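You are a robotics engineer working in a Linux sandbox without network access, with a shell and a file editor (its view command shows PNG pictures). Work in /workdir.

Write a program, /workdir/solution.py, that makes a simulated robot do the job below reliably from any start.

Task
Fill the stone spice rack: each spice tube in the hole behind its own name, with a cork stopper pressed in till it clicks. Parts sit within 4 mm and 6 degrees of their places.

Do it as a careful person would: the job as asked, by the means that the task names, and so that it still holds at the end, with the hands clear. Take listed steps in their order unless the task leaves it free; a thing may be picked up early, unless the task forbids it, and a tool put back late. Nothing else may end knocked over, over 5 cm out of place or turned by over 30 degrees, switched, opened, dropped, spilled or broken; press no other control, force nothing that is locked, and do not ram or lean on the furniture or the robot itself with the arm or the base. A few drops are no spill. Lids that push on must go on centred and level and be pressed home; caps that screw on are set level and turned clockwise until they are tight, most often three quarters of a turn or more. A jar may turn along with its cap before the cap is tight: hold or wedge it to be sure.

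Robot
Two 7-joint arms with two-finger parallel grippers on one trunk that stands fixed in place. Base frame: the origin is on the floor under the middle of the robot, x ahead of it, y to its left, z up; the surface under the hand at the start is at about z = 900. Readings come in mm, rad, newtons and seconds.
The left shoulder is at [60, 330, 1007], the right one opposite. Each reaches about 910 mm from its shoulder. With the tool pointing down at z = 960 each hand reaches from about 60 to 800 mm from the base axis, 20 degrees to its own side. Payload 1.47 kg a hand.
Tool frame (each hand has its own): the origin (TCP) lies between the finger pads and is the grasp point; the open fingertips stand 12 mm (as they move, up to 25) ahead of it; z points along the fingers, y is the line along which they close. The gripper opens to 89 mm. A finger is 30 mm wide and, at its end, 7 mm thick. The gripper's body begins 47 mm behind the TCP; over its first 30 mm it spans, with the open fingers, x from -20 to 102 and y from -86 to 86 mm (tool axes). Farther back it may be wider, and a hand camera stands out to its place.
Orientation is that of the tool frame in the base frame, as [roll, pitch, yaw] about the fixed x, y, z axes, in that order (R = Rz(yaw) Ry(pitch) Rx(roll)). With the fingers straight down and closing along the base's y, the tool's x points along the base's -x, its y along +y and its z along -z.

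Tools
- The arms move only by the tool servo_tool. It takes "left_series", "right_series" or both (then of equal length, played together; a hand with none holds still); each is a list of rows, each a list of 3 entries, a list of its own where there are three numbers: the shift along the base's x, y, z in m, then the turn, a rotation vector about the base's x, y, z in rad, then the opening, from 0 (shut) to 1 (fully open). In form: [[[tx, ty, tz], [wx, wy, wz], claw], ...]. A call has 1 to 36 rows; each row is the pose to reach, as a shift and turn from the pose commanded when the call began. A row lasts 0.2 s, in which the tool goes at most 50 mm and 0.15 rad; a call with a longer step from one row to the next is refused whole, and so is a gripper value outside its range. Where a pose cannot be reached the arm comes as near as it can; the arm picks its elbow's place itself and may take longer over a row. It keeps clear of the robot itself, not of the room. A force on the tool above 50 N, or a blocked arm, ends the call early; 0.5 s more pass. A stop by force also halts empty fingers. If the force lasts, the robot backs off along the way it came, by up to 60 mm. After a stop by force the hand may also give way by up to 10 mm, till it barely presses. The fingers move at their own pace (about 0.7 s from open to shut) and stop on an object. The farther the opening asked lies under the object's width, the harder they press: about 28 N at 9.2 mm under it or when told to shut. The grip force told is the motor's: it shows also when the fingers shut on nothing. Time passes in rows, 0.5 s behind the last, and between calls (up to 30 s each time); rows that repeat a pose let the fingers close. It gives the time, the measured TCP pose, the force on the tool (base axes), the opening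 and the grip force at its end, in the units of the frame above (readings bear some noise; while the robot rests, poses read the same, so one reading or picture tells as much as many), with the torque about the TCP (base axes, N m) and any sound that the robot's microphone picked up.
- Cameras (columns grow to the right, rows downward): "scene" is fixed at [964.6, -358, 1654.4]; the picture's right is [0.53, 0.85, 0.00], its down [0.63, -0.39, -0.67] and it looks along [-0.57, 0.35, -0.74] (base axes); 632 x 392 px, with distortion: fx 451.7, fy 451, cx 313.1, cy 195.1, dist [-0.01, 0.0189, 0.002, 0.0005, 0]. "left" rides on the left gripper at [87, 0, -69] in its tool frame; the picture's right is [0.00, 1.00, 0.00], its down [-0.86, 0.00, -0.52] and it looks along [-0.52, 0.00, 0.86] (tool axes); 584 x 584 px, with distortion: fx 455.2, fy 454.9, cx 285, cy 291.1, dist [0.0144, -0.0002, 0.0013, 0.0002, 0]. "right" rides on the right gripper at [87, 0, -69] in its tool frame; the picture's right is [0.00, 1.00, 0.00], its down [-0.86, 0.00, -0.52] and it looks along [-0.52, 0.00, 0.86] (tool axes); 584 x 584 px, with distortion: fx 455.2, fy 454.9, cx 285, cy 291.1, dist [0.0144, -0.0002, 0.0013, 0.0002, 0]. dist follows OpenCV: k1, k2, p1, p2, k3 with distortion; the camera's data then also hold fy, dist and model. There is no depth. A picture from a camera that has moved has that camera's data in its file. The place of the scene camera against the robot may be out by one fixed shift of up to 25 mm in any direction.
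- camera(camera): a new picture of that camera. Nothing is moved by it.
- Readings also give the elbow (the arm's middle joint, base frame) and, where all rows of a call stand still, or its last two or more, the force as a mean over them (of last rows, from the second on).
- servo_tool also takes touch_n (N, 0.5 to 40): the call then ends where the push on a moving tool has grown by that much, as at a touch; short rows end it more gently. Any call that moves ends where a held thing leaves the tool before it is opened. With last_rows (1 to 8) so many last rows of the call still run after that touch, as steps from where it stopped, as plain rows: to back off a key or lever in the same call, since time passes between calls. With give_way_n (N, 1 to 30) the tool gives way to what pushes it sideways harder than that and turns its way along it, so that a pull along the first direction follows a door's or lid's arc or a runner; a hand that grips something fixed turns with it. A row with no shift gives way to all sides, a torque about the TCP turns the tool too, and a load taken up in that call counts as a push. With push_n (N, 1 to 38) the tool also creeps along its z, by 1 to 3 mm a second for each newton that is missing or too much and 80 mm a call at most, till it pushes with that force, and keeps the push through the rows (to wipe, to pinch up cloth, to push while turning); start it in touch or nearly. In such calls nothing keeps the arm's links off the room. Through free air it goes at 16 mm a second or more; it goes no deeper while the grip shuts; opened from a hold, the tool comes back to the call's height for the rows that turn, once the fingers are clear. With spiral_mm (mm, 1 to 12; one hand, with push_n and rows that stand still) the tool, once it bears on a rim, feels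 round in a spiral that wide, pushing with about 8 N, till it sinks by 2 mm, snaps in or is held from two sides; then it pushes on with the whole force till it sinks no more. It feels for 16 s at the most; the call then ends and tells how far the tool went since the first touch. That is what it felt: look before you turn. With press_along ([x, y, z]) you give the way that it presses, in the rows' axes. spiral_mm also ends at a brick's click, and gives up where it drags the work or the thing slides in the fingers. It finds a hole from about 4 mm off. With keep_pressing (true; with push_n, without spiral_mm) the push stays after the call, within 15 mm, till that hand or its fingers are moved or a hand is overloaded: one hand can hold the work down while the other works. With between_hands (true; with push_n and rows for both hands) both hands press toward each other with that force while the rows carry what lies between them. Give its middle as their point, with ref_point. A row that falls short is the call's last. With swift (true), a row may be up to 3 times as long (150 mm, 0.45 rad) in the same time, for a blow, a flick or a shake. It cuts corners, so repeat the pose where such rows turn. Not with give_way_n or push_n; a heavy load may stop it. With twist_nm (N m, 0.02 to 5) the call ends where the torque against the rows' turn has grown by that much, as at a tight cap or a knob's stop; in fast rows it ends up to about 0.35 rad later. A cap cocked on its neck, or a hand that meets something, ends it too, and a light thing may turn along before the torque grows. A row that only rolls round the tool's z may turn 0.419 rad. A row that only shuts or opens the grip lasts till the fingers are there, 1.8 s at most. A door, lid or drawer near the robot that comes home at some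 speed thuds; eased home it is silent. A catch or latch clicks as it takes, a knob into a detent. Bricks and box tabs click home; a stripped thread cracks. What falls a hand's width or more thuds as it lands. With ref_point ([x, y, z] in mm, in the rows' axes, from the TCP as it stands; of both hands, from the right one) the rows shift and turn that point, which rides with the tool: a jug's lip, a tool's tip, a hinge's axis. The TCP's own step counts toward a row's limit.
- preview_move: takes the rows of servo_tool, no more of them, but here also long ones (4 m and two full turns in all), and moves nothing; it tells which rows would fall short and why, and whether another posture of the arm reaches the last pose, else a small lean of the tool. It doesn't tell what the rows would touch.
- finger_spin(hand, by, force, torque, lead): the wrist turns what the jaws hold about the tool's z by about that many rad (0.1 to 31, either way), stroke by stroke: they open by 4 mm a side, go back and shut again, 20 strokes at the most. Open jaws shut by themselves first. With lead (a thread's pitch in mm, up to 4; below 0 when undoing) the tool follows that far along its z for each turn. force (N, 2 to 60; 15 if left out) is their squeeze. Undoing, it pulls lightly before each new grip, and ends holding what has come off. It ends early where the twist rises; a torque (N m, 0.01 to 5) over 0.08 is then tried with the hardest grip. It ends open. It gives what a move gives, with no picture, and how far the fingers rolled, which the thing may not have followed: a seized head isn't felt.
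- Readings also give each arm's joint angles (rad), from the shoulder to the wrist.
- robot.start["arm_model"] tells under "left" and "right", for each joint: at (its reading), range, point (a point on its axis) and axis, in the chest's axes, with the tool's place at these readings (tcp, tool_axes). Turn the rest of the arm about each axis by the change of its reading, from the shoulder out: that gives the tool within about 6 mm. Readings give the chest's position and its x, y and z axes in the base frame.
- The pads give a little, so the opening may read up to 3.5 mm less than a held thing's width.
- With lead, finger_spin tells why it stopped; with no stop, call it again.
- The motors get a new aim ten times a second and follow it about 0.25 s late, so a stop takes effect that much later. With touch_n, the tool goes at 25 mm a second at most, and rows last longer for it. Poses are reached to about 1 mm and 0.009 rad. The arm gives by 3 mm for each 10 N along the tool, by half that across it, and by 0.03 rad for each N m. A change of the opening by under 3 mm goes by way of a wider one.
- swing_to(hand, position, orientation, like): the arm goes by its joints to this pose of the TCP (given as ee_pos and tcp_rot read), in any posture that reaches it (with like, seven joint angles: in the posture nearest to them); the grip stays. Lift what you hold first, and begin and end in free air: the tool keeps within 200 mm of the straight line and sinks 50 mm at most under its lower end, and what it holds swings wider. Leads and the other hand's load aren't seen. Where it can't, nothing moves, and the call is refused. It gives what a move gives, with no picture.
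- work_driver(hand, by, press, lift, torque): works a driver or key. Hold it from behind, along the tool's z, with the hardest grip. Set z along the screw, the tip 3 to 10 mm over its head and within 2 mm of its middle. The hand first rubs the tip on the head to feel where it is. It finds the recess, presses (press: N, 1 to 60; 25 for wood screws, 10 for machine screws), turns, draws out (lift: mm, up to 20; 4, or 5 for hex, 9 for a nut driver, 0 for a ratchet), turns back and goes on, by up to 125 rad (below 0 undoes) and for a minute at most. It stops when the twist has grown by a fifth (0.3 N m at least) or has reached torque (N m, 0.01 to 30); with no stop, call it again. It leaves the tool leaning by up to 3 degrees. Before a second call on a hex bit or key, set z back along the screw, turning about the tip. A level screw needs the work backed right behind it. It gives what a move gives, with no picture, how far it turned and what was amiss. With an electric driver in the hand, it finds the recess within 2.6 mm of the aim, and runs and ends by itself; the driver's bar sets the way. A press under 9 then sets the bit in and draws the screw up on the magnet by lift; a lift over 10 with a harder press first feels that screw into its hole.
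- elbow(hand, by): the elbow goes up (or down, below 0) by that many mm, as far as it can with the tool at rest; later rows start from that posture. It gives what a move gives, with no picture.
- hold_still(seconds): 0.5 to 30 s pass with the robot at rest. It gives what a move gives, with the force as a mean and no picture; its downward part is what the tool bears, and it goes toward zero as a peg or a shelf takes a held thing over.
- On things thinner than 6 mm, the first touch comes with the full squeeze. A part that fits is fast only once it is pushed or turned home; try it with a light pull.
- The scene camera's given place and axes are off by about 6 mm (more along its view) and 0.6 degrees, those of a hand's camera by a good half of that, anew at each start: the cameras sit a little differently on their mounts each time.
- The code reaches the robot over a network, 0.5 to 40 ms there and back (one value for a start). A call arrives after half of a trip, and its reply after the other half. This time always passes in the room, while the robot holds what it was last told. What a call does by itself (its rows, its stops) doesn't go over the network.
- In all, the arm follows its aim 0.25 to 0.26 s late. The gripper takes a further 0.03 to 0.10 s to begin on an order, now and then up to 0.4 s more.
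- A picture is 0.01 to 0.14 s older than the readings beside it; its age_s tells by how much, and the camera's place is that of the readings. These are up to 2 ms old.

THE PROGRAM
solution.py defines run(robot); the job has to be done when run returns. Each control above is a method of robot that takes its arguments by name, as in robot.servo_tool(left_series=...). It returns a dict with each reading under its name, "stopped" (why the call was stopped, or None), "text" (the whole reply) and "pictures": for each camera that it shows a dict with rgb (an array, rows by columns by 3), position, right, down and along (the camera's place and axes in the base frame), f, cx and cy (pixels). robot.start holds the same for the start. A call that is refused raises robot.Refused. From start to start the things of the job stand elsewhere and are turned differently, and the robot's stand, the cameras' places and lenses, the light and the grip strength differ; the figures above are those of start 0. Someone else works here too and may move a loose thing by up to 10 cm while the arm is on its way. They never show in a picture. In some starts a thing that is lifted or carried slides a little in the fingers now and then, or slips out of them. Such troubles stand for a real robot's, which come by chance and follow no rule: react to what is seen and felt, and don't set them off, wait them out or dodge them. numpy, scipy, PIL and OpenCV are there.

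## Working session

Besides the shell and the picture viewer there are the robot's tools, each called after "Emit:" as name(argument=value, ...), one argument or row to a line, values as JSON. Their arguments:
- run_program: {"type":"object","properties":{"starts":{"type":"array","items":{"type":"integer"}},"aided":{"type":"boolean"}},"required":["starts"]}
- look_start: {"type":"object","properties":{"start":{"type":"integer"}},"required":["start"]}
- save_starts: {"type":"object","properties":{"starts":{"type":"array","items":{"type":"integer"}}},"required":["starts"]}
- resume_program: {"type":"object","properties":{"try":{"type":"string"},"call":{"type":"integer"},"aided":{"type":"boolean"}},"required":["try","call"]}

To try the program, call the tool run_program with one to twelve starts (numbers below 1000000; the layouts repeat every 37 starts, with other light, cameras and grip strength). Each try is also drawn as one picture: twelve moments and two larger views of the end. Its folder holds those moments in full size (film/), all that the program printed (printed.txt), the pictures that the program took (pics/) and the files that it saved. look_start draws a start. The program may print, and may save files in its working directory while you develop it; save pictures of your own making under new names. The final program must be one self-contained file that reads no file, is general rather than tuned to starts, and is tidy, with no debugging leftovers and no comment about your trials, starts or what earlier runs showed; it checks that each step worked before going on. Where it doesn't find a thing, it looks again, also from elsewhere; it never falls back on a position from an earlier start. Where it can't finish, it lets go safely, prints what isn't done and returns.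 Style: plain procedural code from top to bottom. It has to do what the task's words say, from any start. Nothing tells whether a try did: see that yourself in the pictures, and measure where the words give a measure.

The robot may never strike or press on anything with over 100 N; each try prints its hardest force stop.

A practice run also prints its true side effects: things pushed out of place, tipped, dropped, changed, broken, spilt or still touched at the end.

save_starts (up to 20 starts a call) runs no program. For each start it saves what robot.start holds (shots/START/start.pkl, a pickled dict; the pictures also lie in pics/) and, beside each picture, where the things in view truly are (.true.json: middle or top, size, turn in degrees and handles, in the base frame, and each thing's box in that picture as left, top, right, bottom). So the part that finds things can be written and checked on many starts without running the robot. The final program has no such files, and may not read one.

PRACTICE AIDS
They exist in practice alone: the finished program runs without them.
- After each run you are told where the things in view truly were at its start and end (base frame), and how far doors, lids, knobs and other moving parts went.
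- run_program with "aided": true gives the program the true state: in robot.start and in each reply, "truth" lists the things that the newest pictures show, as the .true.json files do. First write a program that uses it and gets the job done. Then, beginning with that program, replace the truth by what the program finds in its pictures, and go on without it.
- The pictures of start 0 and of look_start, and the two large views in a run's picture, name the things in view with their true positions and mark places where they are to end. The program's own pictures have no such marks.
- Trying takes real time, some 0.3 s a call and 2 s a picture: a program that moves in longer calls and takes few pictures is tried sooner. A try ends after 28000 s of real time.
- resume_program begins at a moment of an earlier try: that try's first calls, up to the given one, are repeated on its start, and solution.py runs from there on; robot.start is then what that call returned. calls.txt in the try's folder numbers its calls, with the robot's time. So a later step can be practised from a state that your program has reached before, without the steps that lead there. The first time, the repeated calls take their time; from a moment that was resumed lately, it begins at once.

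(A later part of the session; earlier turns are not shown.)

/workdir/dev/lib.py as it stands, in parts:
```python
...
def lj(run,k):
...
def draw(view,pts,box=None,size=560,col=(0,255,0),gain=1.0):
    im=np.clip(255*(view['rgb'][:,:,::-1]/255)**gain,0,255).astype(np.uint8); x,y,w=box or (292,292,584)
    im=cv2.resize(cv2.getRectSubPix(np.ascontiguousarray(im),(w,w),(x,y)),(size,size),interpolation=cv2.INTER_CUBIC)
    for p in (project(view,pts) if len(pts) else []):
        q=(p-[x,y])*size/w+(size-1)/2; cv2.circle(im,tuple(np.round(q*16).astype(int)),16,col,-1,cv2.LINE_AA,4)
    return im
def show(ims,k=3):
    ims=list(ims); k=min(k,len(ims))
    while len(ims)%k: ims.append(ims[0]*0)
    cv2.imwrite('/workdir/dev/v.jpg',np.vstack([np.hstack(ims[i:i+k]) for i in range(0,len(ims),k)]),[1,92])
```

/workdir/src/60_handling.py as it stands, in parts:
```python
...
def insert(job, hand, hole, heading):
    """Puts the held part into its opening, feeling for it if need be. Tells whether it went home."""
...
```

Emit:
run_program(
  starts=[1010,1005,520,521],
  aided=true,
)

```text
start 1010: the program ran to its end; ended at 1240 s after 1023 calls; force stops 0; side effects: none; picture: runs/029_start1010/film.png
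truly, at the start (base frame, mm): stone spice rack middle [619.0, -35.0, 919.0], turned -15.0 degrees; cinnamon tube middle [464.0, 269.0, 963.0], turned -133.0 degrees; cloves tube middle [510.0, 229.0, 963.0], turned -108.0 degrees; star anise tube middle [479.0, 315.0, 963.0], turned -83.0 degrees; cardamom tube middle [539.0, 320.0, 963.0], turned -133.0 degrees; orange peel tube middle [449.0, 223.0, 963.0], turned -108.0 degrees; allspice tube middle [525.0, 275.0, 963.0], turned -83.0 degrees; ginger tube middle [495.0, 183.0, 963.0], turned -133.0 degrees; cork stopper middle [456.0, -154.0, 913.0], turned -101.0 degrees; cork stopper middle [425.0, -303.0, 913.0], turned -68.0 degrees; cork stopper middle [485.0, -375.0, 913.0], turned -74.0 degrees; cork stopper middle [484.0, -256.0, 913.0], turned -80.0 degrees; cork stopper middle [551.0, -351.0, 913.0], turned -96.0 degrees; cork stopper middle [557.0, -231.0, 913.0], turned -57.0 degrees; cork stopper middle [627.0, -318.0, 913.0], turned 122.0 degrees; tube carrier middle [491.0, 260.0, 915.0], turned -108.0 degrees
truly, at the end (base frame, mm): stone spice rack middle [619.0, -35.0, 919.0], turned -15.0 degrees; cinnamon tube middle [498.0, 13.0, 963.0], turned -149.0 degrees; cloves tube middle [539.0, 2.0, 963.0], turned -116.0 degrees; star anise tube middle [580.0, -10.0, 963.0], turned -175.0 degrees; cardamom tube middle [623.0, -21.0, 963.0], turned -143.0 degrees; orange peel tube middle [664.0, -33.0, 963.0], turned -178.0 degrees; allspice tube middle [706.0, -44.0, 963.0], turned -155.0 degrees; ginger tube middle [748.0, -55.0, 963.0], turned 131.0 degrees; cork stopper middle [748.0, -55.0, 1019.0], turned -82.0 degrees; cork stopper middle [425.0, -303.0, 913.0], turned -68.0 degrees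; cork stopper middle [623.0, -21.0, 1019.0], turned -69.0 degrees; cork stopper middle [664.0, -33.0, 1019.0], turned -48.0 degrees; cork stopper middle [480.0, -120.0, 913.0], turned -88.0 degrees; cork stopper middle [706.0, -44.0, 1019.0], turned -45.0 degrees; cork stopper middle [627.0, -318.0, 913.0], turned 122.0 degrees; tube carrier middle [491.0, 260.0, 915.0], turned -108.0 degrees
Setback: a part slipped out of the fingers
Setback: a part slipped out of the fingers
Setback: the right hand was held up on its way
Setback: the left hand was held up on its way
Setback: the right hand was held up on its way
Setback: the right hand was held up on its way
Setback: the right hand was held up on its way
Not done: the cinnamon tube is not corked; the cloves tube is not corked; the star anise tube is not corked; the cardamom tube is not corked

start 1005: the program ran to its end; ended at 1698 s after 1427 calls; force stops 0; side effects: none; picture: runs/029_start1005/film.png
truly, at the start (base frame, mm): stone spice rack middle [595.0, -76.0, 919.0], turned -138.0 degrees; cinnamon tube middle [590.0, 224.0, 963.0], turned -111.0 degrees; cloves tube middle [648.0, 204.0, 963.0], turned -86.0 degrees; star anise tube middle [587.0, 272.0, 963.0], turned -61.0 degrees; cardamom tube middle [641.0, 299.0, 963.0], turned -111.0 degrees; orange peel tube middle [594.0, 176.0, 963.0], turned -86.0 degrees; allspice tube middle [645.0, 251.0, 963.0], turned -61.0 degrees; ginger tube middle [651.0, 156.0, 963.0], turned -111.0 degrees; cork stopper middle [416.0, -173.0, 913.0], turned -97.0 degrees; cork stopper middle [422.0, -263.0, 913.0], turned -105.0 degrees; cork stopper middle [477.0, -401.0, 913.0], turned -81.0 degrees; cork stopper middle [545.0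, -249.0, 913.0], turned -80.0 degrees; cork stopper middle [449.0, -314.0, 913.0], turned -9.0 degrees; cork stopper middle [637.0, -274.0, 913.0], turned -78.0 degrees; cork stopper middle [508.0, -329.0, 913.0], turned -89.0 degrees; tube carrier middle [618.0, 226.0, 915.0], turned -86.0 degrees
truly, at the end (base frame, mm): stone spice rack middle [595.0, -76.0, 919.0], turned -138.0 degrees; cinnamon tube middle [700.0, -1.0, 963.0], turned -139.0 degrees; cloves tube middle [668.0, -29.0, 963.0], turned 18.0 degrees; star anise tube middle [636.0, -58.0, 963.0], turned -29.0 degrees; cardamom tube middle [604.0, -87.0, 963.0], turned -28.0 degrees; orange peel tube middle [573.0, -117.0, 963.0], turned -53.0 degrees; allspice tube middle [542.0, -144.0, 963.0], turned -36.0 degrees; ginger tube middle [509.0, -174.0, 963.0], turned -148.0 degrees; cork stopper middle [700.0, -1.0, 1019.0], turned -17.0 degrees; cork stopper middle [542.0, -144.0, 1019.0], turned -36.0 degrees; cork stopper middle [668.0, -29.0, 1019.0], turned -61.0 degrees; cork stopper middle [573.0, -117.0, 1019.0], turned -83.0 degrees; cork stopper middle [509.0, -174.0, 1019.0], turned 15.0 degrees; cork stopper middle [636.0, -58.0, 1019.0], turned -58.0 degrees; cork stopper middle [604.0, -87.0, 1019.0], turned -68.0 degrees; tube carrier middle [618.0, 225.0, 915.0], turned -86.0 degrees
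Setback: a part slipped out of the fingers
Setback: a part slipped out of the fingers
Setback: a part slipped out of the fingers
Setback: a part is missing
The rack is filled and corked.

start 520: the program ran to its end; ended at 845 s after 705 calls; force stops 0; side effects: none; picture: runs/029_start520/film.png
truly, at the start (base frame, mm): stone spice rack middle [652.0, -58.0, 919.0], turned -42.0 degrees; cinnamon tube middle [633.0, 216.0, 963.0], turned -96.0 degrees; cloves tube middle [693.0, 212.0, 963.0], turned -71.0 degrees; star anise tube middle [617.0, 262.0, 963.0], turned -46.0 degrees; cardamom tube middle [662.0, 302.0, 963.0], turned -96.0 degrees; orange peel tube middle [648.0, 171.0, 963.0], turned -71.0 degrees; allspice tube middle [678.0, 257.0, 963.0], turned -46.0 degrees; ginger tube middle [709.0, 166.0, 963.0], turned -96.0 degrees; cork stopper middle [586.0, -254.0, 913.0], turned -58.0 degrees; cork stopper middle [485.0, -259.0, 913.0], turned 107.0 degrees; cork stopper middle [509.0, -443.0, 913.0], turned -88.0 degrees; cork stopper middle [545.0, -327.0, 913.0], turned -113.0 degrees; cork stopper middle [471.0, -390.0, 913.0], turned -98.0 degrees; cork stopper middle [744.0, -287.0, 913.0], turned 12.0 degrees; cork stopper middle [679.0, -246.0, 913.0], turned -97.0 degrees; tube carrier middle [659.0, 225.0, 915.0], turned -71.0 degrees
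truly, at the end (base frame, mm): stone spice rack middle [652.0, -58.0, 919.0], turned -42.0 degrees; cinnamon tube middle [565.0, 39.0, 963.0], turned -117.0 degrees; cloves tube middle [597.0, 11.0, 963.0], turned -92.0 degrees; star anise tube middle [629.0, -17.0, 963.0], turned -35.0 degrees; cardamom tube middle [661.0, -48.0, 963.0], turned -144.0 degrees; orange peel tube middle [694.0, -75.0, 963.0], turned -173.0 degrees; allspice tube middle [725.0, -104.0, 963.0], turned -30.0 degrees; ginger tube middle [757.0, -133.0, 963.0], turned -108.0 degrees; cork stopper middle [597.0, 11.0, 1019.0], turned -92.0 degrees; cork stopper middle [661.0, -48.0, 1019.0], turned 84.0 degrees; cork stopper middle [757.0, -133.0, 1019.0], turned -91.0 degrees; cork stopper middle [694.0, -75.0, 1019.0], turned -137.0 degrees; cork stopper middle [565.0, 39.0, 1019.0], turned -109.0 degrees; cork stopper middle [725.0, -104.0, 1019.0], turned -11.0 degrees; cork stopper middle [629.0, -17.0, 1019.0], turned -124.0 degrees; tube carrier middle [659.0, 224.0, 915.0], turned -71.0 degrees
Setback: a part slipped out of the fingers
Setback: a part slipped out of the fingers
Setback: a part slipped out of the fingers
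The rack is filled and corked.

start 521: the program ran to its end; ended at 785 s after 678 calls; force stops 0; side effects: none; picture: runs/029_start521/film.png
truly, at the start (base frame, mm): stone spice rack middle [619.0, 90.0, 919.0], turned 14.0 degrees; cinnamon tube middle [505.0, 407.0, 963.0], turned -124.0 degrees; cloves tube middle [557.0, 374.0, 963.0], turned -99.0 degrees; star anise tube middle [513.0, 454.0, 963.0], turned -74.0 degrees; cardamom tube middle [572.0, 469.0, 963.0], turned -124.0 degrees; orange peel tube middle [498.0, 359.0, 963.0], turned -99.0 degrees; allspice tube middle [564.0, 422.0, 963.0], turned -74.0 degrees; ginger tube middle [549.0, 327.0, 963.0], turned -124.0 degrees; cork stopper middle [478.0, -68.0, 913.0], turned -102.0 degrees; cork stopper middle [557.0, -67.0, 913.0], turned -82.0 degrees; cork stopper middle [498.0, -184.0, 913.0], turned -121.0 degrees; cork stopper middle [587.0, -121.0, 913.0], turned -80.0 degrees; cork stopper middle [700.0, -216.0, 913.0], turned -80.0 degrees; cork stopper middle [717.0, -118.0, 913.0], turned -123.0 degrees; cork stopper middle [615.0, -211.0, 913.0], turned -61.0 degrees
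truly, at the end (base frame, mm): stone spice rack middle [619.0, 90.0, 919.0], turned 14.0 degrees; cinnamon tube middle [490.0, 74.0, 963.0], turned -131.0 degrees; cloves tube middle [531.0, 82.0, 963.0], turned -87.0 degrees; star anise tube middle [572.0, 93.0, 963.0], turned -114.0 degrees; cardamom tube middle [616.0, 103.0, 963.0], turned -160.0 degrees; orange peel tube middle [657.0, 114.0, 963.0], turned -154.0 degrees; allspice tube middle [699.0, 123.0, 963.0], turned -70.0 degrees; ginger tube middle [740.0, 134.0, 963.0], turned -136.0 degrees; cork stopper middle [657.0, 114.0, 1019.0], turned -61.0 degrees; cork stopper middle [699.0, 123.0, 1019.0], turned -46.0 degrees; cork stopper middle [740.0, 134.0, 1019.0], turned -81.0 degrees; cork stopper middle [616.0, 103.0, 1019.0], turned -37.0 degrees; cork stopper middle [490.0, 74.0, 1019.0], turned -51.0 degrees; cork stopper middle [531.0, 82.0, 1019.0], turned -102.0 degrees; cork stopper middle [572.0, 93.0, 1019.0], turned -21.0 degrees; tube carrier middle [533.0, 402.0, 915.0], turned -99.0 degrees
Setback: a part is no longer where it was
Setback: a part slipped out of the fingers
Setback: a part slipped out of the fingers
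Setback: a part slipped out of the fingers
The rack is filled and corked.
```

```bash
cd /workdir && for s in 1010 1005 520 521; do echo == $s; grep -n -E "LETGO|press_cork|SETBACK" -A0 runs/029_start$s/log.txt | cut -c1-200; done; n=$(grep -n "press_cork" runs/029_start1010/log.txt | sed -n 2p | cut -d: -f1); sed -n "$((n-6)),$((n+30))p" runs/029_start1010/log.txt | cut -c1-260
```

```text
== 1010
642:LETGO 3
643:SETBACK a part slipped out of the fingers
--
661:press_cork True [-0.11 -0.07 -0.14]
--
778:LETGO 12
779:SETBACK a part slipped out of the fingers
--
796:press_cork True [3.61 0.5  6.45]
--
1033:SETBACK the right hand was held up on its way
--
1206:SETBACK the left hand was held up on its way
--
1340:SETBACK the right hand was held up on its way
--
1459:SETBACK the right hand was held up on its way
--
1569:SETBACK the right hand was held up on its way
== 1005
590:LETGO 3
591:SETBACK a part slipped out of the fingers
--
943:LETGO 12
944:SETBACK a part slipped out of the fingers
--
1192:press_cork True [-0.43  0.89 -0.05]
--
1312:LETGO 3
1313:SETBACK a part slipped out of the fingers
--
1561:press_cork True [ 1.11 -0.9   0.05]
--
1690:SETBACK a part is missing
== 520
717:LETGO 3
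718:SETBACK a part slipped out of the fingers
--
738:press_cork True [ 0.89  0.62 -0.15]
--
851:LETGO 12
852:SETBACK a part slipped out of the fingers
--
869:press_cork True [0.66 1.02 0.15]
--
980:LETGO 3
981:SETBACK a part slipped out of the fingers
--
1000:press_cork True [0.58 0.66 0.05]
== 521
501:SETBACK a part is no longer where it was
--
735:LETGO 3
736:SETBACK a part slipped out of the fingers
--
755:press_cork True [ 0.6  -0.69 -0.15]
--
862:LETGO 12
863:SETBACK a part slipped out of the fingers
--
880:press_cork True [ 0.87 -0.7   0.05]
--
986:LETGO 3
987:SETBACK a part slipped out of the fingers
--
1008:press_cork True [ 1.57 -0.37 -0.05]
TRUTH rack [0.26 0.91] -0.4
  #494 t625.6 servo r  [ 608.1  -32.8 1162.9] [28.5 24.9] F [0.6, -0.1, 0.4] g 0.1 el [ 164 -297 1285] q [ 0.09  0.21  0.47  1.4  -0.12  1.12  0.07] 
  #495 t626.7 servo r  [ 628.3  -18.4 1088.8] [29. 19.] F [-1.0, -0.5, -0.3] g 0.1 el [ 205 -285 1264] q [ 0.15  0.36  0.46  1.37 -0.19  1.12  0.1 ] 
  #496 t627.7 servo r {'touch_n': 4} [ 627.7  -17.3 1082.1] [28.5 19.1] F [0.1, -0.7, -0.6] g 0.1 el [ 205 -285 1264] q [ 0.15  0.36  0.45  1.39 -0.2   1.1   0.12] 
  #497 t629.8 servo r {'touch_n': 3} [ 629.7  -17.8 1072.2] [28.5 19.1] F [0.3, -0.1, 0.4] g 0.1 el [ 204 -285 1263] q [ 0.15  0.36  0.45  1.41 -0.2   1.07  0.12] ["stopped in row 8 (right hand): the force on the tool changed by as much as was asked; the comma
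  #498 t632.9 servo r {'touch_n': 20} [ 632.1  -16.9 1066.4] [28.3 21. ] F [2.4, -0.4, 2.9] g 0.1 el [ 197 -290 1265] q [ 0.14  0.35  0.45  1.47 -0.2   1.    0.12] ["stopped in row 12 (right hand): the force on the tool changed by as much as was asked; the com
press_cork True [3.61 0.5  6.45]
  #499 t633.7 servo r  [ 631.1  -16.3 1088.6] [28.5 20.8] F [0.0, 0.2, -0.5] g 0.1 el [ 197 -285 1267] q [ 0.15  0.35  0.45  1.4  -0.19  1.06  0.11] 
  #500 t634.8 servo r  [ 590.   -79.7 1089.6] [28.5 27.7] F [-0.3, 0.1, 0.7] g 40.1 el [ 110 -308 1300] q [-0.01  0.01  0.44  1.86  0.04  0.79 -0.09] 
  #501 t636.5 servo r  [ 571.8 -108.8 1091.8] [28.6 30.9] F [-0.1, 0.2, 0.7] g 40.1 el [  68 -309 1302] q [-0.03 -0.13  0.4   2.02  0.16  0.71 -0.21] 
  #502 t637.2 servo r  [ 571.8 -108.9 1091.8] [28.6 30.9] F [-0.5, 0.2, 0.0] g 40.1 el [  68 -309 1302] q [-0.03 -0.13  0.4   2.02  0.17  0.71 -0.21] 
  PIC 81 right cpu 48
check_rack [-0.17 -0.18  0.  ] 1.0 197
is_seated [ 0.4   1.17 -0.  ] 0.38
  #504 t639.3 servo r  [ 589.8  -38.7 1090. ] [28.4 30.9] F [-0.6, -0.2, -0.2] g 40.1 el [ 117 -302 1297] q [ 0.02  0.04  0.49  1.86 -0.04  0.71  0.03] 
  #505 t640.4 servo r  [ 607.5   31.3 1088.7] [28.4 30.9] F [0.3, -0.2, 0.2] g 40.1 el [ 170 -290 1278] q [ 0.15  0.24  0.51  1.63 -0.26  0.77  0.25] 
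  #506 t641.1 servo r  [ 607.6   31.  1089.6] [28.4 30.9] F [0.4, 0.5, 0.2] g 40.1 el [ 170 -290 1278] q [ 0.15  0.24  0.51  1.63 -0.25  0.77  0.25] 
  PIC 82 right cpu 48
check_rack [0. 0. 0.] 0.0 0
is_seated [0. 0. 0.] 0.0
  #508 t642.9 servo r  [ 597.9   -8.3 1163.5] [28.4 30.9] F [0.1, 0.4, -0.2] g 40.1 el [ 142 -295 1290] q [ 0.08  0.13  0.51  1.55 -0.13  0.94  0.12] 
  #509 t644.0 servo r  [ 583.9  -50.9 1239.5] [27.8 31.4] F [-0.4, 0.4, 1.0] g 40.1 el [ 126 -305 1297] q [ 0.03  0.06  0.48  1.41 -0.04  1.13  0.03] 
  #510 t644.7 servo r  [ 584.   -50.8 1239.2] [27.8 31.3] F [-0.3, 0.4, 1.0] g 40.1 el [ 126 -305 1297] q [ 0.03  0.06  0.48  1.41 -0.04  1.13  0.03] 
  PIC 83 right cpu 48
find_rack 0 [619.34 -34.29   6.01] 1.0 True 192 6.024893
find_rack 1 [660.79 -45.68   6.01] 0.87 True 187 6.0161085
find_rack -1 [577.88 -22.88   6.01] 1.0 True 157 7.0
find_rack 2 [702.25 -57.07   6.01] 0.77 True 171 6.0167894
find_rack -2 [536.42 -11.46   6.01] 1.0 True 124 7.0
TRUTH rack [0.34 0.71] -0.4
  #512 t647.2 servo r  [ 575.6  -82.3 1166.9] [27.8 31.3] F [-0.3, -1.3, 0.0] g 40.1 el [  84 -312 1303] q [-0.01 -0.09  0.43  1.77  0.09  0.91 -0.09] 
  #513 t648.3 servo r  [ 569.6 -111.  1090.3] [27.8 30.9] F [0.2, -1.2, 0.8] g 40.1 el [  68 -309 1304] q [-0.01 -0.14  0.39  2.04  0.16  0.7  -0.2 ] 
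  #514 t649.1 servo r  [ 569.7 -110.8 1090.4] [27.9 30.9] F [0.3, 0.0, -0.1] g 40.1 el [  68 -309 1304] q [-0.01 -0.14  0.39  2.04  0.16  0.7  -0.2 ] 
  PIC 84 right cpu 49
check_rack [-0.58  0.19  0.  ] 1.0 199
is_seated [ 0.09  1.33 -0.  ] 0.39
  #516 t650.4 servo r  [ 577.5  -74.9 1164.8] [28.4 31. ] F [-0.7, -0.2, 0.3] g 40.1 el [  89 -304 1304] q [ 0.   -0.06  0.43  1.75  0.07  0.91 -0.08] 
```

```bash
cd /workdir && sed -n "789,796p" runs/029_start1010/log.txt | cut -c150-900; grep -n -E "press_cork|SETBACK|snap|click|is_seated|FALLEN" runs/029_start1010/log.txt | sed -E 's/\[.*(sound|heard)/ \1/' | cut -c1-160 | sed -n 8,60p; echo; grep -n -E "press_cork|SETBACK|LETGO|is_seated|FALLEN|plan " runs/029_start1005/log.txt | cut -c1-160 | sed -n 14,70p; python - <<'E'
import sys; sys.path.insert(0,'/workdir/dev')
from lib import *
ims=[]
for k in (79,80,81,84):
    job,hand,v=lj('029_start1010',k); print([ (t['centre'],t['tilt']) for t in job['truth'] if 'stopper' in t['name'] and t['centre'][2]>950])
    ims.append(draw(v,[],size=400))
show(ims,4)
E
```

```text
   1.1   0.12] 
  1.07  0.12] ["stopped in row 8 (right hand): the force on the tool changed by as much as was asked; the commanded pose now lies on the row's line, as far along as the tool got"]
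   1.    0.12] ["stopped in row 12 (right hand): the force on the tool changed by as much as was asked; the commanded pose now lies on the row's line, as far along as the tool got"]

586:  #371 t477.0 servo l {'touch_n': 3}  heard: snap', "stopped in row 11 (left hand): the force on the tool changed by as much as was asked; the commanded pos
597:is_seated [1.1  0.92 0.  ] 0.83
643:SETBACK a part slipped out of the fingers
659:  #413 t529.6 servo l {'touch_n': 3}  heard: snap', "stopped in row 12 (left hand): the force on the tool changed by as much as was asked; the commanded pos
661:press_cork True [-0.11 -0.07 -0.14]
668:is_seated [ 0.6 -0.2  0. ] 0.81
713:  #445 t571.8 servo l {'touch_n': 3}  heard: snap', "stopped in row 10 (left hand): the force on the tool changed by as much as was asked; the commanded pos
724:is_seated [ 0.34  0.   -0.  ] 0.88
779:SETBACK a part slipped out of the fingers
796:press_cork True [3.61 0.5  6.45]
803:is_seated [ 0.4   1.17 -0.  ] 0.38
809:is_seated [0. 0. 0.] 0.0
825:is_seated [ 0.09  1.33 -0.  ] 0.39
1030:  #631 t813.4 servo r {'touch_n': 4}  heard: snap', "stopped in row 2 (right hand): the force on the tool changed by as much as was asked; the commanded po
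1033:SETBACK the right hand was held up on its way
1206:SETBACK the left hand was held up on its way
1340:SETBACK the right hand was held up on its way
1459:SETBACK the right hand was held up on its way
1569:SETBACK the right hand was held up on its way

590:LETGO 3
591:SETBACK a part slipped out of the fingers
678:is_seated [-1.93  2.23 -0.  ] 0.53
684:is_seated [1.25 0.39 0.  ] 0.43
690:is_seated [-1.96  1.93 -0.  ] 0.49
826:plan [0.9, 0.65, -1.15, 'cork', 'left', None]
889:is_seated [-0.64 -0.72 -0.  ] 0.95
891:plan [1.01, 0.44, -0.17, 'cork', 'right', None]
943:LETGO 12
944:SETBACK a part slipped out of the fingers
1042:is_seated [-2.17  2.08 -0.  ] 0.49
1050:is_seated [ 0.23  1.81 -0.  ] 0.44
1058:is_seated [-1.94  2.15  0.  ] 0.44
1192:press_cork True [-0.43  0.89 -0.05]
1199:is_seated [-0.37  0.02 -0.  ] 0.95
1201:plan [0.01, 0.44, 0.1, 'cork', 'right', None]
1257:is_seated [-0.93 -0.3  -0.  ] 0.9
1259:plan [0.01, 0.44, 0.03, 'cork', 'right', None]
1312:LETGO 3
1313:SETBACK a part slipped out of the fingers
1409:is_seated [-2.32  1.98 -0.  ] 0.47
1415:is_seated [0.29 1.42 0.  ] 0.44
1421:is_seated [-2.3   2.36  0.  ] 0.47
1561:press_cork True [ 1.11 -0.9   0.05]
1568:is_seated [-1.52  0.31 -0.  ] 0.96
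1570:plan [1.09, 0.44, 0.52, 'cork', 'right', None]
1632:is_seated [-0.18 -1.24 -0.  ] 0.92
1634:plan [0.53, 0.44, -0.73, 'cork', 'right', None]
1689:is_seated [ 0.81  0.05 -0.  ] 0.88
1690:SETBACK a part is missing
1800:is_seated [-1.92  2.11  0.  ] 0.4
1806:is_seated [ 0.75  0.52 -0.  ] 0.36
1826:is_seated [-2.07  2.08 -0.  ] 0.4
1861:FALLEN ginger [ 473.56 -219.96  913.5 ] [-0.99  0.17  0.  ] ('ginger tube', [473.0, -219.0, 914.0], 80.0, 90)
1862:plan [2.5, 'left', -0.17, 0.94, -1.57, 88.0]
1916:plan [3.1, 0.1, 0.66, 'ginger', 'right', None]
1976:is_seated [ 1.08  0.46 -0.  ] 0.86
1978:plan [0.18, 0.33, 0.03, 'cork', 'right', None]
2027:is_seated [-0.86 -0.54 -0.  ] 0.94
[([748.0, -55.0, 1019.0], 0), ([623.0, -20.0, 1050.0], 1), ([664.0, -33.0, 1019.0], 0), ([706.0, -44.0, 1019.0], 0)]
[([748.0, -55.0, 1019.0], 0), ([619.0, -18.0, 1026.0], 39), ([664.0, -33.0, 1019.0], 0), ([706.0, -44.0, 1019.0], 0)]
[([748.0, -55.0, 1019.0], 0), ([623.0, -19.0, 1025.0], 19), ([664.0, -33.0, 1019.0], 0), ([706.0, -44.0, 1019.0], 0)]
[([748.0, -55.0, 1019.0], 0), ([623.0, -19.0, 1025.0], 19), ([664.0, -33.0, 1019.0], 0), ([706.0, -44.0, 1019.0], 0)]
```

View /workdir/dev/v.jpg

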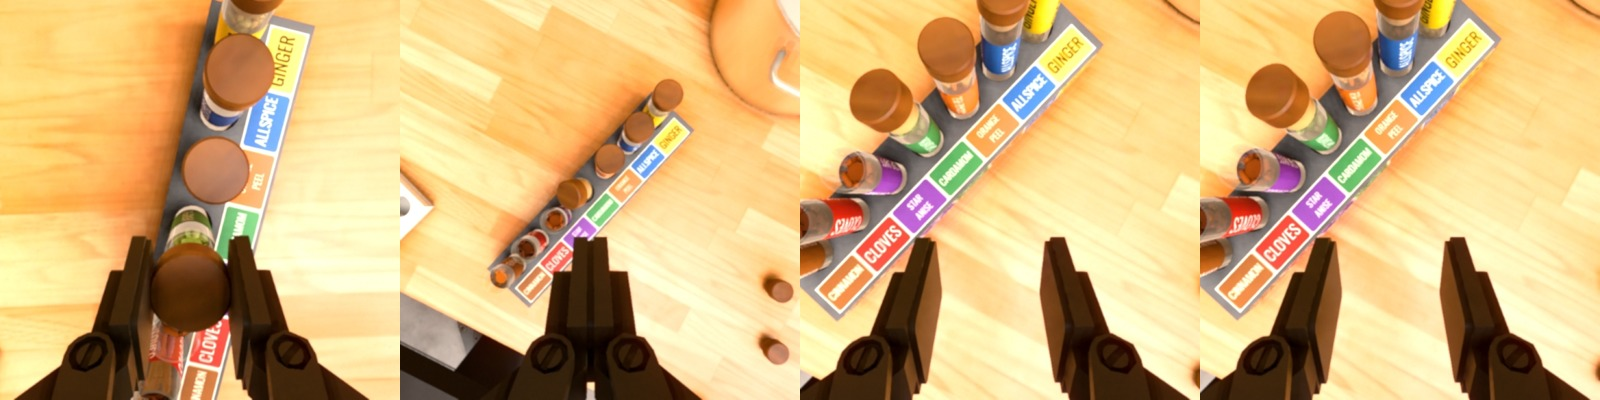

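```bash
cd /workdir && grep -n -E "SETBACK|LETGO|is_seated|FALLEN|^plan |^lower|^spiral|SLID|BIG" runs/029_start1005/log.txt | cut -c1-160 | sed -n 1,48p; sed -n 690,826p runs/029_start1005/log.txt | grep -v "^  #" | cut -c1-170 | head -90; for s in 520 521; do grep -B3 press_cork runs/029_start$s/log.txt | grep touch | cut -c1-90; done
```

```text
181:plan [5.8, 0.96, 0.03, 'cinnamon', 'left', None]
220:lower 912.0
222:lower 908.0
230:is_seated [-1.32  0.38 -0.  ] 0.93
232:plan [2.66, 0.44, -1.5, 'cloves', 'left', None]
273:lower 907.9
280:is_seated [-0.36  0.25  0.  ] 0.86
282:plan [1.52, 0.54, -0.1, 'star anise', 'left', None]
322:lower 908.1
329:is_seated [-0.54  1.19  0.  ] 0.93
331:plan [2.16, 0.44, -1.01, 'cardamom', 'left', None]
367:TRUTH held [ 0.57 -0.07 -2.61] 1 BIG
373:TRUTH held [ 0.11  0.09 -2.4 ] 1 BIG
378:lower 911.0
380:lower 911.0
382:lower 911.0
389:is_seated [-0.79 -0.16 -0.  ] 0.88
391:plan [1.69, 0.44, -0.31, 'orange peel', 'left', None]
415:see_held [ 0.   0.  -1.5] 0.0 1.44 1.31 SLID
421:see_held [ 0.    0.   -1.12] 0.3 1.38 1.25 SLID
427:lower 909.3
434:is_seated [ 0.29 -0.5   0.  ] 0.91
436:plan [1.89, 0.44, -0.1, 'allspice', 'left', None]
474:lower 908.3
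481:is_seated [-0.4   1.75 -0.  ] 0.91
483:plan [1.33, 0.65, 0.66, 'ginger', 'right', None]
527:see_held [-1.   -0.12  1.5 ] 2.3 1.15 0.62 SLID
534:see_held [-3.25 -0.12  2.62] -2.0 1.12 0.6 SLID
540:lower 937.6
542:spiral 937.4
550:see_held [-3.   -0.12  2.62] -2.3 0.96 0.55 SLID
551:TRUTH held [2.21 3.23 0.83] 10 BIG
557:see_held [-3.   -0.12  2.62] -2.3 0.97 0.42 SLID
558:TRUTH held [2.73 2.85 0.42] 10 BIG
563:lower 937.3
565:spiral 936.2
576:see_held [-3.   -0.38  2.62] -2.3 0.97 0.55 SLID
577:TRUTH held [3.27 1.03 0.04] 8 BIG
582:see_held [-3.   -0.25  2.62] -2.3 0.98 0.45 SLID
583:TRUTH held [3.45 1.53 0.31] 9 BIG
590:LETGO 3
591:SETBACK a part slipped out of the fingers
678:is_seated [-1.93  2.23 -0.  ] 0.53
684:is_seated [1.25 0.39 0.  ] 0.43
690:is_seated [-1.96  1.93 -0.  ] 0.49
826:plan [0.9, 0.65, -1.15, 'cork', 'left', None]
879:lower 1005.1
881:lower 1004.9
is_seated [-1.96  1.93 -0.  ] 0.49
  PIC 68 right cpu 70
spot_strays [[   0.13  457.4  -221.8     3.93    1.57  913.5 ]]
  PIC 69 right cpu 71
spot_strays [[   0.42  452.5  -212.5     3.4     1.57  913.5 ]]
  PIC 70 right cpu 72
  PIC 71 right cpu 73
fit_resting 0.45 0.47 [ 458.31 -210.32    3.68] 1.5707963267948966
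fit_resting 0.45 0.43 [ 456.92 -210.53    3.45] 1.5707963267948966
fit_resting 0.43 0.41 [ 458.6  -210.23    0.54] 1.5707963267948966
fit_resting 0.43 0.37 [ 457.47 -211.49    0.32] 1.5707963267948966
fit_resting 0.38 0.24 [ 457.94 -212.98    3.11] 1.5707963267948966
fit_resting 0.37 0.37 [ 454.8  -207.91    3.91] 1.5707963267948966
fit_resting 0.36 0.27 [ 456.14 -213.32   -0.1 ] 1.5707963267948966
fit_resting 0.4 0.32 [ 456.61 -208.89    0.69] 1.5707963267948966
fit_resting 0.35 0.27 [ 458.79 -214.23    2.84] 1.5707963267948966
fit_resting 0.33 0.25 [ 455.3  -216.91    5.96] 1.5707963267948966
  PIC 72 right cpu 76
pot [ 962.5 -230.   900. ]
spot_strays []
  PIC 73 right cpu 76
spot_strays []
  PIC 74 right cpu 77
spot_strays [[   0.43  455.   -202.5     0.79    1.57  913.5 ]]
  PIC 75 right cpu 78
  PIC 76 right cpu 78
fit_resting 0.41 0.39 [ 456.37 -210.89    3.4 ] 1.5707963267948966
fit_resting 0.42 0.43 [ 458.19 -211.13    3.67] 1.5707963267948966
fit_resting 0.41 0.35 [ 458.21 -211.43    0.33] 1.5707963267948966
fit_resting 0.41 0.46 [ 458.77 -210.59    0.54] 1.5707963267948966
fit_resting 0.38 0.31 [ 457.59 -213.38    3.15] 1.5707963267948966
fit_resting 0.36 0.29 [ 456.28 -212.32    0.04] 1.5707963267948966
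fit_resting 0.35 0.36 [ 455.02 -208.27    3.88] 1.5707963267948966
fit_resting 0.35 0.39 [ 455.17 -208.46    0.72] 1.5707963267948966
fit_resting 0.33 0.22 [ 455.77 -214.5     2.8 ] 1.5707963267948966
fit_resting 0.33 0.27 [ 454.53 -208.12    4.29] 1.5707963267948966
  PIC 77 right cpu 80
spot_strays [[  0.34 927.5  125.     5.24   1.57 913.5 ]
 [  0.36 915.   160.     1.83   1.57 913.5 ]]
  PIC 78 right cpu 82
spot_strays []
  PIC 79 left cpu 82
spot_strays []
  PIC 80 left cpu 83
spot_strays []
next_hole [(0.09796452240564481, 0), (0.26367322814138244, 5)]
plan [0.9, 0.65, -1.15, 'cork', 'left', None]
  #480 t593.8 servo r {'touch_n': 4} [ 728.7 -102.4 1083.2] [18.9 24.8] F [0.4, 0.3, -0.4]
  #481 t596.6 servo r {'touch_n': 3} [ 728.1 -101.6 1061.3] [18.9 24.8] F [-0.2, 0.3, -0.2
  #482 t598.5 servo r {'touch_n': 20} [ 728.9 -102.4 1060.3] [18.9 25.8] F [-0.3, -0.1, 13
  #560 t688.3 servo r {'touch_n': 4} [ 667.5  -44.3 1081.7] [25.1 18.8] F [-0.2, 0.1, 0.1]
  #561 t691.3 servo r {'touch_n': 3} [ 668.2  -43.8 1060.1] [25.1 18.8] F [-0.2, -0.6, 0.7
  #562 t693.2 servo r {'touch_n': 20} [ 667.3  -43.2 1060.1] [25.1 19.8] F [0.8, 0.3, 15.3
  #643 t779.7 servo r {'touch_n': 4} [ 603.7   14.  1081.9] [32.3 18.9] F [0.5, -0.3, 0.1]
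  #644 t782.6 servo r {'touch_n': 3} [ 604.1   15.4 1060.7] [32.3 18.9] F [0.2, -0.6, -0.1
  #645 t784.5 servo r {'touch_n': 20} [ 602.8   14.6 1060. ] [32.2 20.2] F [-0.1, -0.5, 15
  #473 t545.9 servo l {'touch_n': 4} [ 704.1  122.3 1082.1] [-18.1  18.9] F [-0.8, -0.6, -
  #474 t548.9 servo l {'touch_n': 3} [ 704.6  121.6 1060. ] [-18.1  18.9] F [-0.7, 0.2, -0
  #475 t550.8 servo l {'touch_n': 20} [ 705.1  121.6 1059.8] [-18.1  19.9] F [0.1, 0.2, 13
  #547 t634.6 servo l {'touch_n': 4} [ 621.6  101.6 1082.6] [-21.9  19. ] F [0.8, 0.3, 0.4
  #548 t637.5 servo l {'touch_n': 3} [ 620.3  102.  1060.5] [-21.9  18.9] F [-0.1, -0.3, -
  #549 t639.4 servo l {'touch_n': 20} [ 621.5  100.5 1060. ] [-22.   19.9] F [-0.6, 1.1, 1
  #625 t724.0 servo l {'touch_n': 4} [ 536.3   79.7 1081.5] [-27.7  18.7] F [0.8, 0.3, 0.4
  #626 t726.8 servo l {'touch_n': 3} [ 537.6   80.9 1060.3] [-27.6  18.6] F [0.5, 0.5, -0.
  #627 t728.8 servo l {'touch_n': 20} [ 538.6   80.1 1059.9] [-27.6  19.7] F [-0.6, 0.6, 1
```

```bash
cd /workdir && sed -n 483,592p runs/029_start1005/log.txt | sed -E 's/ el \[.*\] q \[[^]]*\]//' | cut -c1-200
```

```text
plan [1.33, 0.65, 0.66, 'ginger', 'right', None]
  #313 t377.2 servo l  [ 459.9   18.7 1121.3] [13.1 31.4] F [0.5, 0.4, 0.2] g 32.8 
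  #314 t378.4 servo l  [ 468.1  103.  1138.1] [ 9.8 31. ] F [-0.2, 0.6, 0.1] g 32.8 
  #315 t379.2 servo l  [ 468.3  139.2 1149. ] [ 8.2 31.1] F [0.8, 0.4, -0.8] g 32.8 
  #316 t380.4 swing l  [ 467.9  138.6 1148.5] [ 8.2 31.1] F [0.0, 0.9, -0.3] g 32.8 
  #317 t381.3 servo l  [ 471.3  181.3 1160.4] [ 6.5 30.9] F [0.4, -0.6, -0.7] g 32.8 
  #318 t382.2 servo l  [ 470.3  221.7 1169.2] [ 4.9 31.3] F [0.3, 0.0, 0.6] g 32.8 
  #319 t383.0 servo l  [ 477.3  258.3 1179.1] [ 3.3 31.3] F [0.4, 0.2, -0.3] g 32.8 
  #320 t383.7 servo l  [ 476.5  301.2 1188.7] [ 1.7 31. ] F [0.2, -0.2, 0.2] g 32.8 
  #321 t384.9 swing l  [ 476.6  301.2 1188.8] [ 1.6 31.1] F [0.1, 0.1, 0.4] g 32.8 
  #322 t385.8 servo l  [ 478.2  340.2 1198.4] [-0.1 31. ] F [-0.4, 0.8, 0.3] g 32.8 
  #323 t387.1 servo r  [ 491.9 -411.7 1192.5] [ 2.5 31.2] F [0.5, -0.1, -0.5] g 35.9 
  #324 t387.8 servo r  [ 501.8 -369.8 1184.9] [ 5.1 31.9] F [-0.4, 0.5, 0.7] g 35.9 
  #325 t388.7 servo r  [ 514.5 -331.5 1176.9] [ 7.6 31.9] F [0.2, 0.2, -1.0] g 35.9 
  #326 t389.5 servo r  [ 524.6 -291.  1169.3] [ 9.9 32.5] F [0.9, -0.6, 0.4] g 35.9 
  #327 t390.2 servo r  [ 536.1 -248.5 1161.9] [12.6 32.8] F [0.7, -0.2, 0.2] g 35.9 
  #328 t391.7 servo r  [ 547.5 -210.8 1157.3] [15.3 33.5] F [0.0, 1.0, -0.9] g 35.9 
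  #329 t392.6 servo r  [ 558.  -166.2 1149.1] [17.6 33.7] F [0.5, 0.3, -0.1] g 35.9 
  #330 t393.5 servo r  [ 570.3 -129.9 1140.5] [20.3 33.8] F [0.0, -1.2, -0.7] g 35.9 
  #331 t394.3 servo r  [ 582.2  -89.5 1134.2] [22.7 34.9] F [-0.3, -0.4, 0.2] g 35.9 
  #332 t395.1 servo r  [ 590.9  -48.5 1125. ] [25.3 34.7] F [-0.4, 0.1, 1.0] g 35.9 
  #333 t396.2 servo r  [ 614.2   33.4 1113.1] [30.4 35.7] F [0.1, 0.5, -0.6] g 35.9 
  #334 t397.3 servo r  [ 637.4  110.5 1097.1] [35.5 36.6] F [-1.0, 0.4, 0.2] g 35.9 
  #335 t398.4 servo r  [ 649.5  153.8 1090.9] [38.  36.9] F [-0.3, -0.1, -0.5] g 35.9 
  #336 t401.3 servo r {'touch_n': 4} [ 648.4  154.  1057.8] [37.9 36.9] F [-0.2, 1.3, 0.0] g 35.9 
  PIC 48 right cpu 29
refit ginger [ 0.53 -0.7  -0.  ] 0.84
is_that_tube 0.06584250580896311
TRUTH ginger [651.93 155.   908.  ] [0.93 0.  ] 
  #338 t404.7 servo r {'touch_n': 4} [647.7 152.4 998.7] [37.8 37.1] F [0.2, 0.4, -0.9] g 35.9 
  #339 t405.7 servo r {'touch_n': 4} [ 648.   152.2 1001.6] [38.4 37. ] F [0.0, 0.4, 0.6] g 35.9 
  #340 t406.6 servo r  [ 648.1  152.1 1001.6] [38.4 37. ] F [-0.3, 0.0, -0.4] g 27.1 
  PIC 49 right cpu 29
note_hold [-0.04  1.04 -0.03] [-52.55   1.26  77.6 ]
  #342 t408.6 servo r  [ 647.2  151.6 1141.2] [38.4 36.9] F [0.1, 0.8, -0.1] g 26.6 
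putting 0.1 [37.01 34.  ]
  #343 t410.5 servo r  [ 583.2   40.7 1140.8] [36.9 37.1] F [-0.2, 0.0, 0.4] g 26.6 
  #344 t412.2 servo r  [ 540.   -31.4 1138.6] [35.9 37.2] F [0.3, -0.2, -0.1] g 26.6 
  #345 t413.3 servo r  [ 498.9 -105.9 1142. ] [34.9 37. ] F [0.2, -1.0, -1.0] g 26.6 
  #346 t414.2 servo r  [ 476.5 -142.3 1140.2] [34.5 36.9] F [0.2, 0.2, 0.2] g 26.6 
  #347 t415.2 servo r  [ 454.2 -180.5 1140.6] [33.9 36.9] F [0.3, 0.1, -1.1] g 26.6 
  #348 t416.2 swing r  [ 454.9 -180.7 1140.4] [33.9 36.8] F [-0.5, -0.5, -0.9] g 26.6 
  #349 t417.0 servo r  [ 454.2 -180.5 1140.2] [33.9 36.9] F [-0.5, -0.4, -0.1] g 26.6 
  PIC 50 right cpu 29
see_held [-1.   -0.12  1.5 ] 2.3 1.15 0.62 SLID
TRUTH held [-0.18 -0.64 -2.09] 3 
check_rack [ 0.59 -0.56 -0.  ] 1.0 211
  #351 t418.6 servo r  [ 508.1 -174.9 1139.8] [34.  34.6] F [0.6, 0.2, -0.2] g 26.6 
  #352 t420.9 servo r {'touch_n': 4} [ 508.2 -175.  1095.5] [34.  34.6] F [-0.4, -0.3, -0.7] g 26.6 
  #353 t423.4 servo r {'touch_n': 4} [ 507.9 -174.2 1052.2] [34. 35.] F [0.2, 0.3, -0.3] g 26.6 
  PIC 51 right cpu 30
see_held [-3.25 -0.12  2.62] -2.0 1.12 0.6 SLID
TRUTH held [ 1.12  1.07 -0.95] 1 
check_rack [ 0.19 -0.06  0.  ] 0.99 113
TRUTH rack [ 1.11 -0.56] 0.2
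  #355 t425.3 servo r {'touch_n': 4} [ 507.8 -175.9 1039.6] [34.1 38.8] F [0.2, 0.7, -1.2] g 26.6 
  #356 t426.8 servo r {'touch_n': 3} [ 508.1 -176.3 1033.8] [34.1 38.8] F [0.5, -0.5, 0.2] g 26.6 ["stopped in row 5 (right hand): the force on the tool changed by as much as was asked; the commanded 
lower 937.6
  #357 t444.0 servo r {'push_n': 8} [ 507.6 -170.2 1033.6] [37.6 38.8] F [-3.6, -3.1, 6.6] g 26.8 ['the right tool went since the first touch: [-0.5, 6.2, -0.2]']
spiral 937.4
  #358 t444.9 servo r  [ 506.6 -168.8 1070.3] [37.7 38.9] F [0.5, 0.1, -0.8] g 26.8 
  #359 t446.1 servo r  [ 508.7 -170.8 1140.1] [37.7 38.9] F [0.4, -0.4, 0.2] g 26.8 
putting 1.3 [39.02 50.  ]
  #360 t447.0 servo r  [ 487.6 -186.8 1141. ] [43.8 38.9] F [-0.5, -0.7, 0.2] g 26.8 
  #361 t448.0 servo r  [ 466.6 -203.9 1139.5] [50.  39.2] F [0.1, -0.7, -0.5] g 26.8 
  #362 t448.7 servo r  [ 466.7 -203.8 1139.3] [50.  39.2] F [-0.5, -0.1, -0.4] g 26.8 
  PIC 52 right cpu 30
see_held [-3.   -0.12  2.62] -2.3 0.96 0.55 SLID
TRUTH held [2.21 3.23 0.83] 10 BIG
check_rack [0.13 0.23 0.  ] 1.0 214
  #364 t450.4 servo r  [ 508.5 -176.9 1140.5] [50.  39.2] F [-0.6, 0.2, -0.3] g 26.8 
  #365 t452.7 servo r {'touch_n': 4} [ 508.3 -176.1 1096.2] [50.  39.2] F [-0.4, -0.2, 0.3] g 26.8 
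  #366 t455.3 servo r {'touch_n': 4} [ 506.9 -177.3 1051.7] [50.  39.3] F [1.2, -0.5, -1.1] g 26.8 
  PIC 53 right cpu 31
see_held [-3.   -0.12  2.62] -2.3 0.97 0.42 SLID
TRUTH held [2.73 2.85 0.42] 10 BIG
check_rack [ 0.06 -0.18  0.  ] 1.0 121
TRUTH rack [ 1.3  -0.51] 0.2
  #368 t457.1 servo r {'touch_n': 4} [ 508.7 -175.4 1041. ] [50.  39.1] F [-0.5, 1.1, 0.4] g 26.8 
  #369 t458.7 servo r {'touch_n': 3} [ 508.7 -175.5 1033.4] [50.  39.1] F [0.6, -0.2, 0.1] g 26.8 ["stopped in row 5 (right hand): the force on the tool changed by as much as was asked; the commanded 
lower 937.3
  #370 t475.8 servo r {'push_n': 8} [ 504.2 -174.4 1032.3] [49.4 39.3] F [0.7, -4.8, 8.7] g 26.8 ['the right tool went since the first touch: [-4.5, 1.2, -0.9]']
spiral 936.2
  #371 t476.8 servo r  [ 502.  -169.8 1067.5] [49.7 39.2] F [-0.5, 0.0, -1.2] g 26.8 
  #372 t477.9 servo r  [ 503.8 -175.2 1119.8] [49.6 39.3] F [0.4, 0.6, 0.2] g 26.8 
  #373 t478.8 servo r  [ 505.4 -174.6 1140.6] [49.6 39.3] F [-0.1, 0.2, -0.6] g 26.8 
putting 3.3 [39.3 22. ]
  #374 t479.7 servo r  [ 488.4 -173.2 1139.9] [42.6 39.6] F [0.3, 0.0, -1.1] g 26.8 
  #375 t480.6 servo r  [ 473.1 -171.8 1140.3] [36.1 39.1] F [-1.0, 0.3, -0.7] g 26.8 
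  #376 t481.5 servo r  [ 456.2 -169.6 1139.9] [28.7 39.5] F [0.6, 0.5, -0.9] g 26.8 
  #377 t482.5 servo r  [ 440.7 -167.2 1139.1] [22. 39.] F [0.7, -0.6, -0.4] g 26.8 
  #378 t483.2 servo r  [ 440.8 -167.2 1139.1] [22. 39.] F [-0.3, -0.2, -1.6] g 26.8 
  PIC 54 right cpu 31
see_held [-3.   -0.38  2.62] -2.3 0.97 0.55 SLID
TRUTH held [3.27 1.03 0.04] 8 BIG
check_rack [-0.21  0.2   0.  ] 1.0 231
  #380 t484.9 servo r  [ 506.  -175.8 1141.1] [22.1 39.5] F [0.6, -1.1, -0.4] g 26.8 
  #381 t489.3 servo r {'touch_n': 4} [ 507.3 -175.9 1052.8] [22.1 39.5] F [-0.3, -0.7, -0.3] g 26.8 
  PIC 55 right cpu 32
see_held [-3.   -0.25  2.62] -2.3 0.98 0.45 SLID
TRUTH held [3.45 1.53 0.31] 9 BIG
check_rack [-0.01 -0.22  0.  ] 1.0 107
TRUTH rack [ 1.08 -0.53] 0.3
  #383 t491.4 servo r {'touch_n': 4} [ 506.1 -175.3 1036.3] [22.  39.1] F [0.7, 0.1, -0.4] g 26.8 
  #384 t492.7 servo r  [ 506.1 -175.3 1036.4] [22.  39.1] F [0.3, 0.9, -0.6] g 37.5 
  #385 t493.7 servo r  [ 507.4 -174.4 1067.4] [22.  39.1] F [1.0, 0.9, 0.3] g 37.5 
  #386 t494.8 servo r  [ 507.4 -174.3 1067.3] [22.  39.1] F [0.0, 0.5, 0.3] g 0.0 
LETGO 3
SETBACK a part slipped out of the fingers
  #387 t495.6 servo r  [ 507.8 -176.  1089.8] [21.9 39.1] F [-0.2, -0.5, -1.4] g 0.0 
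```

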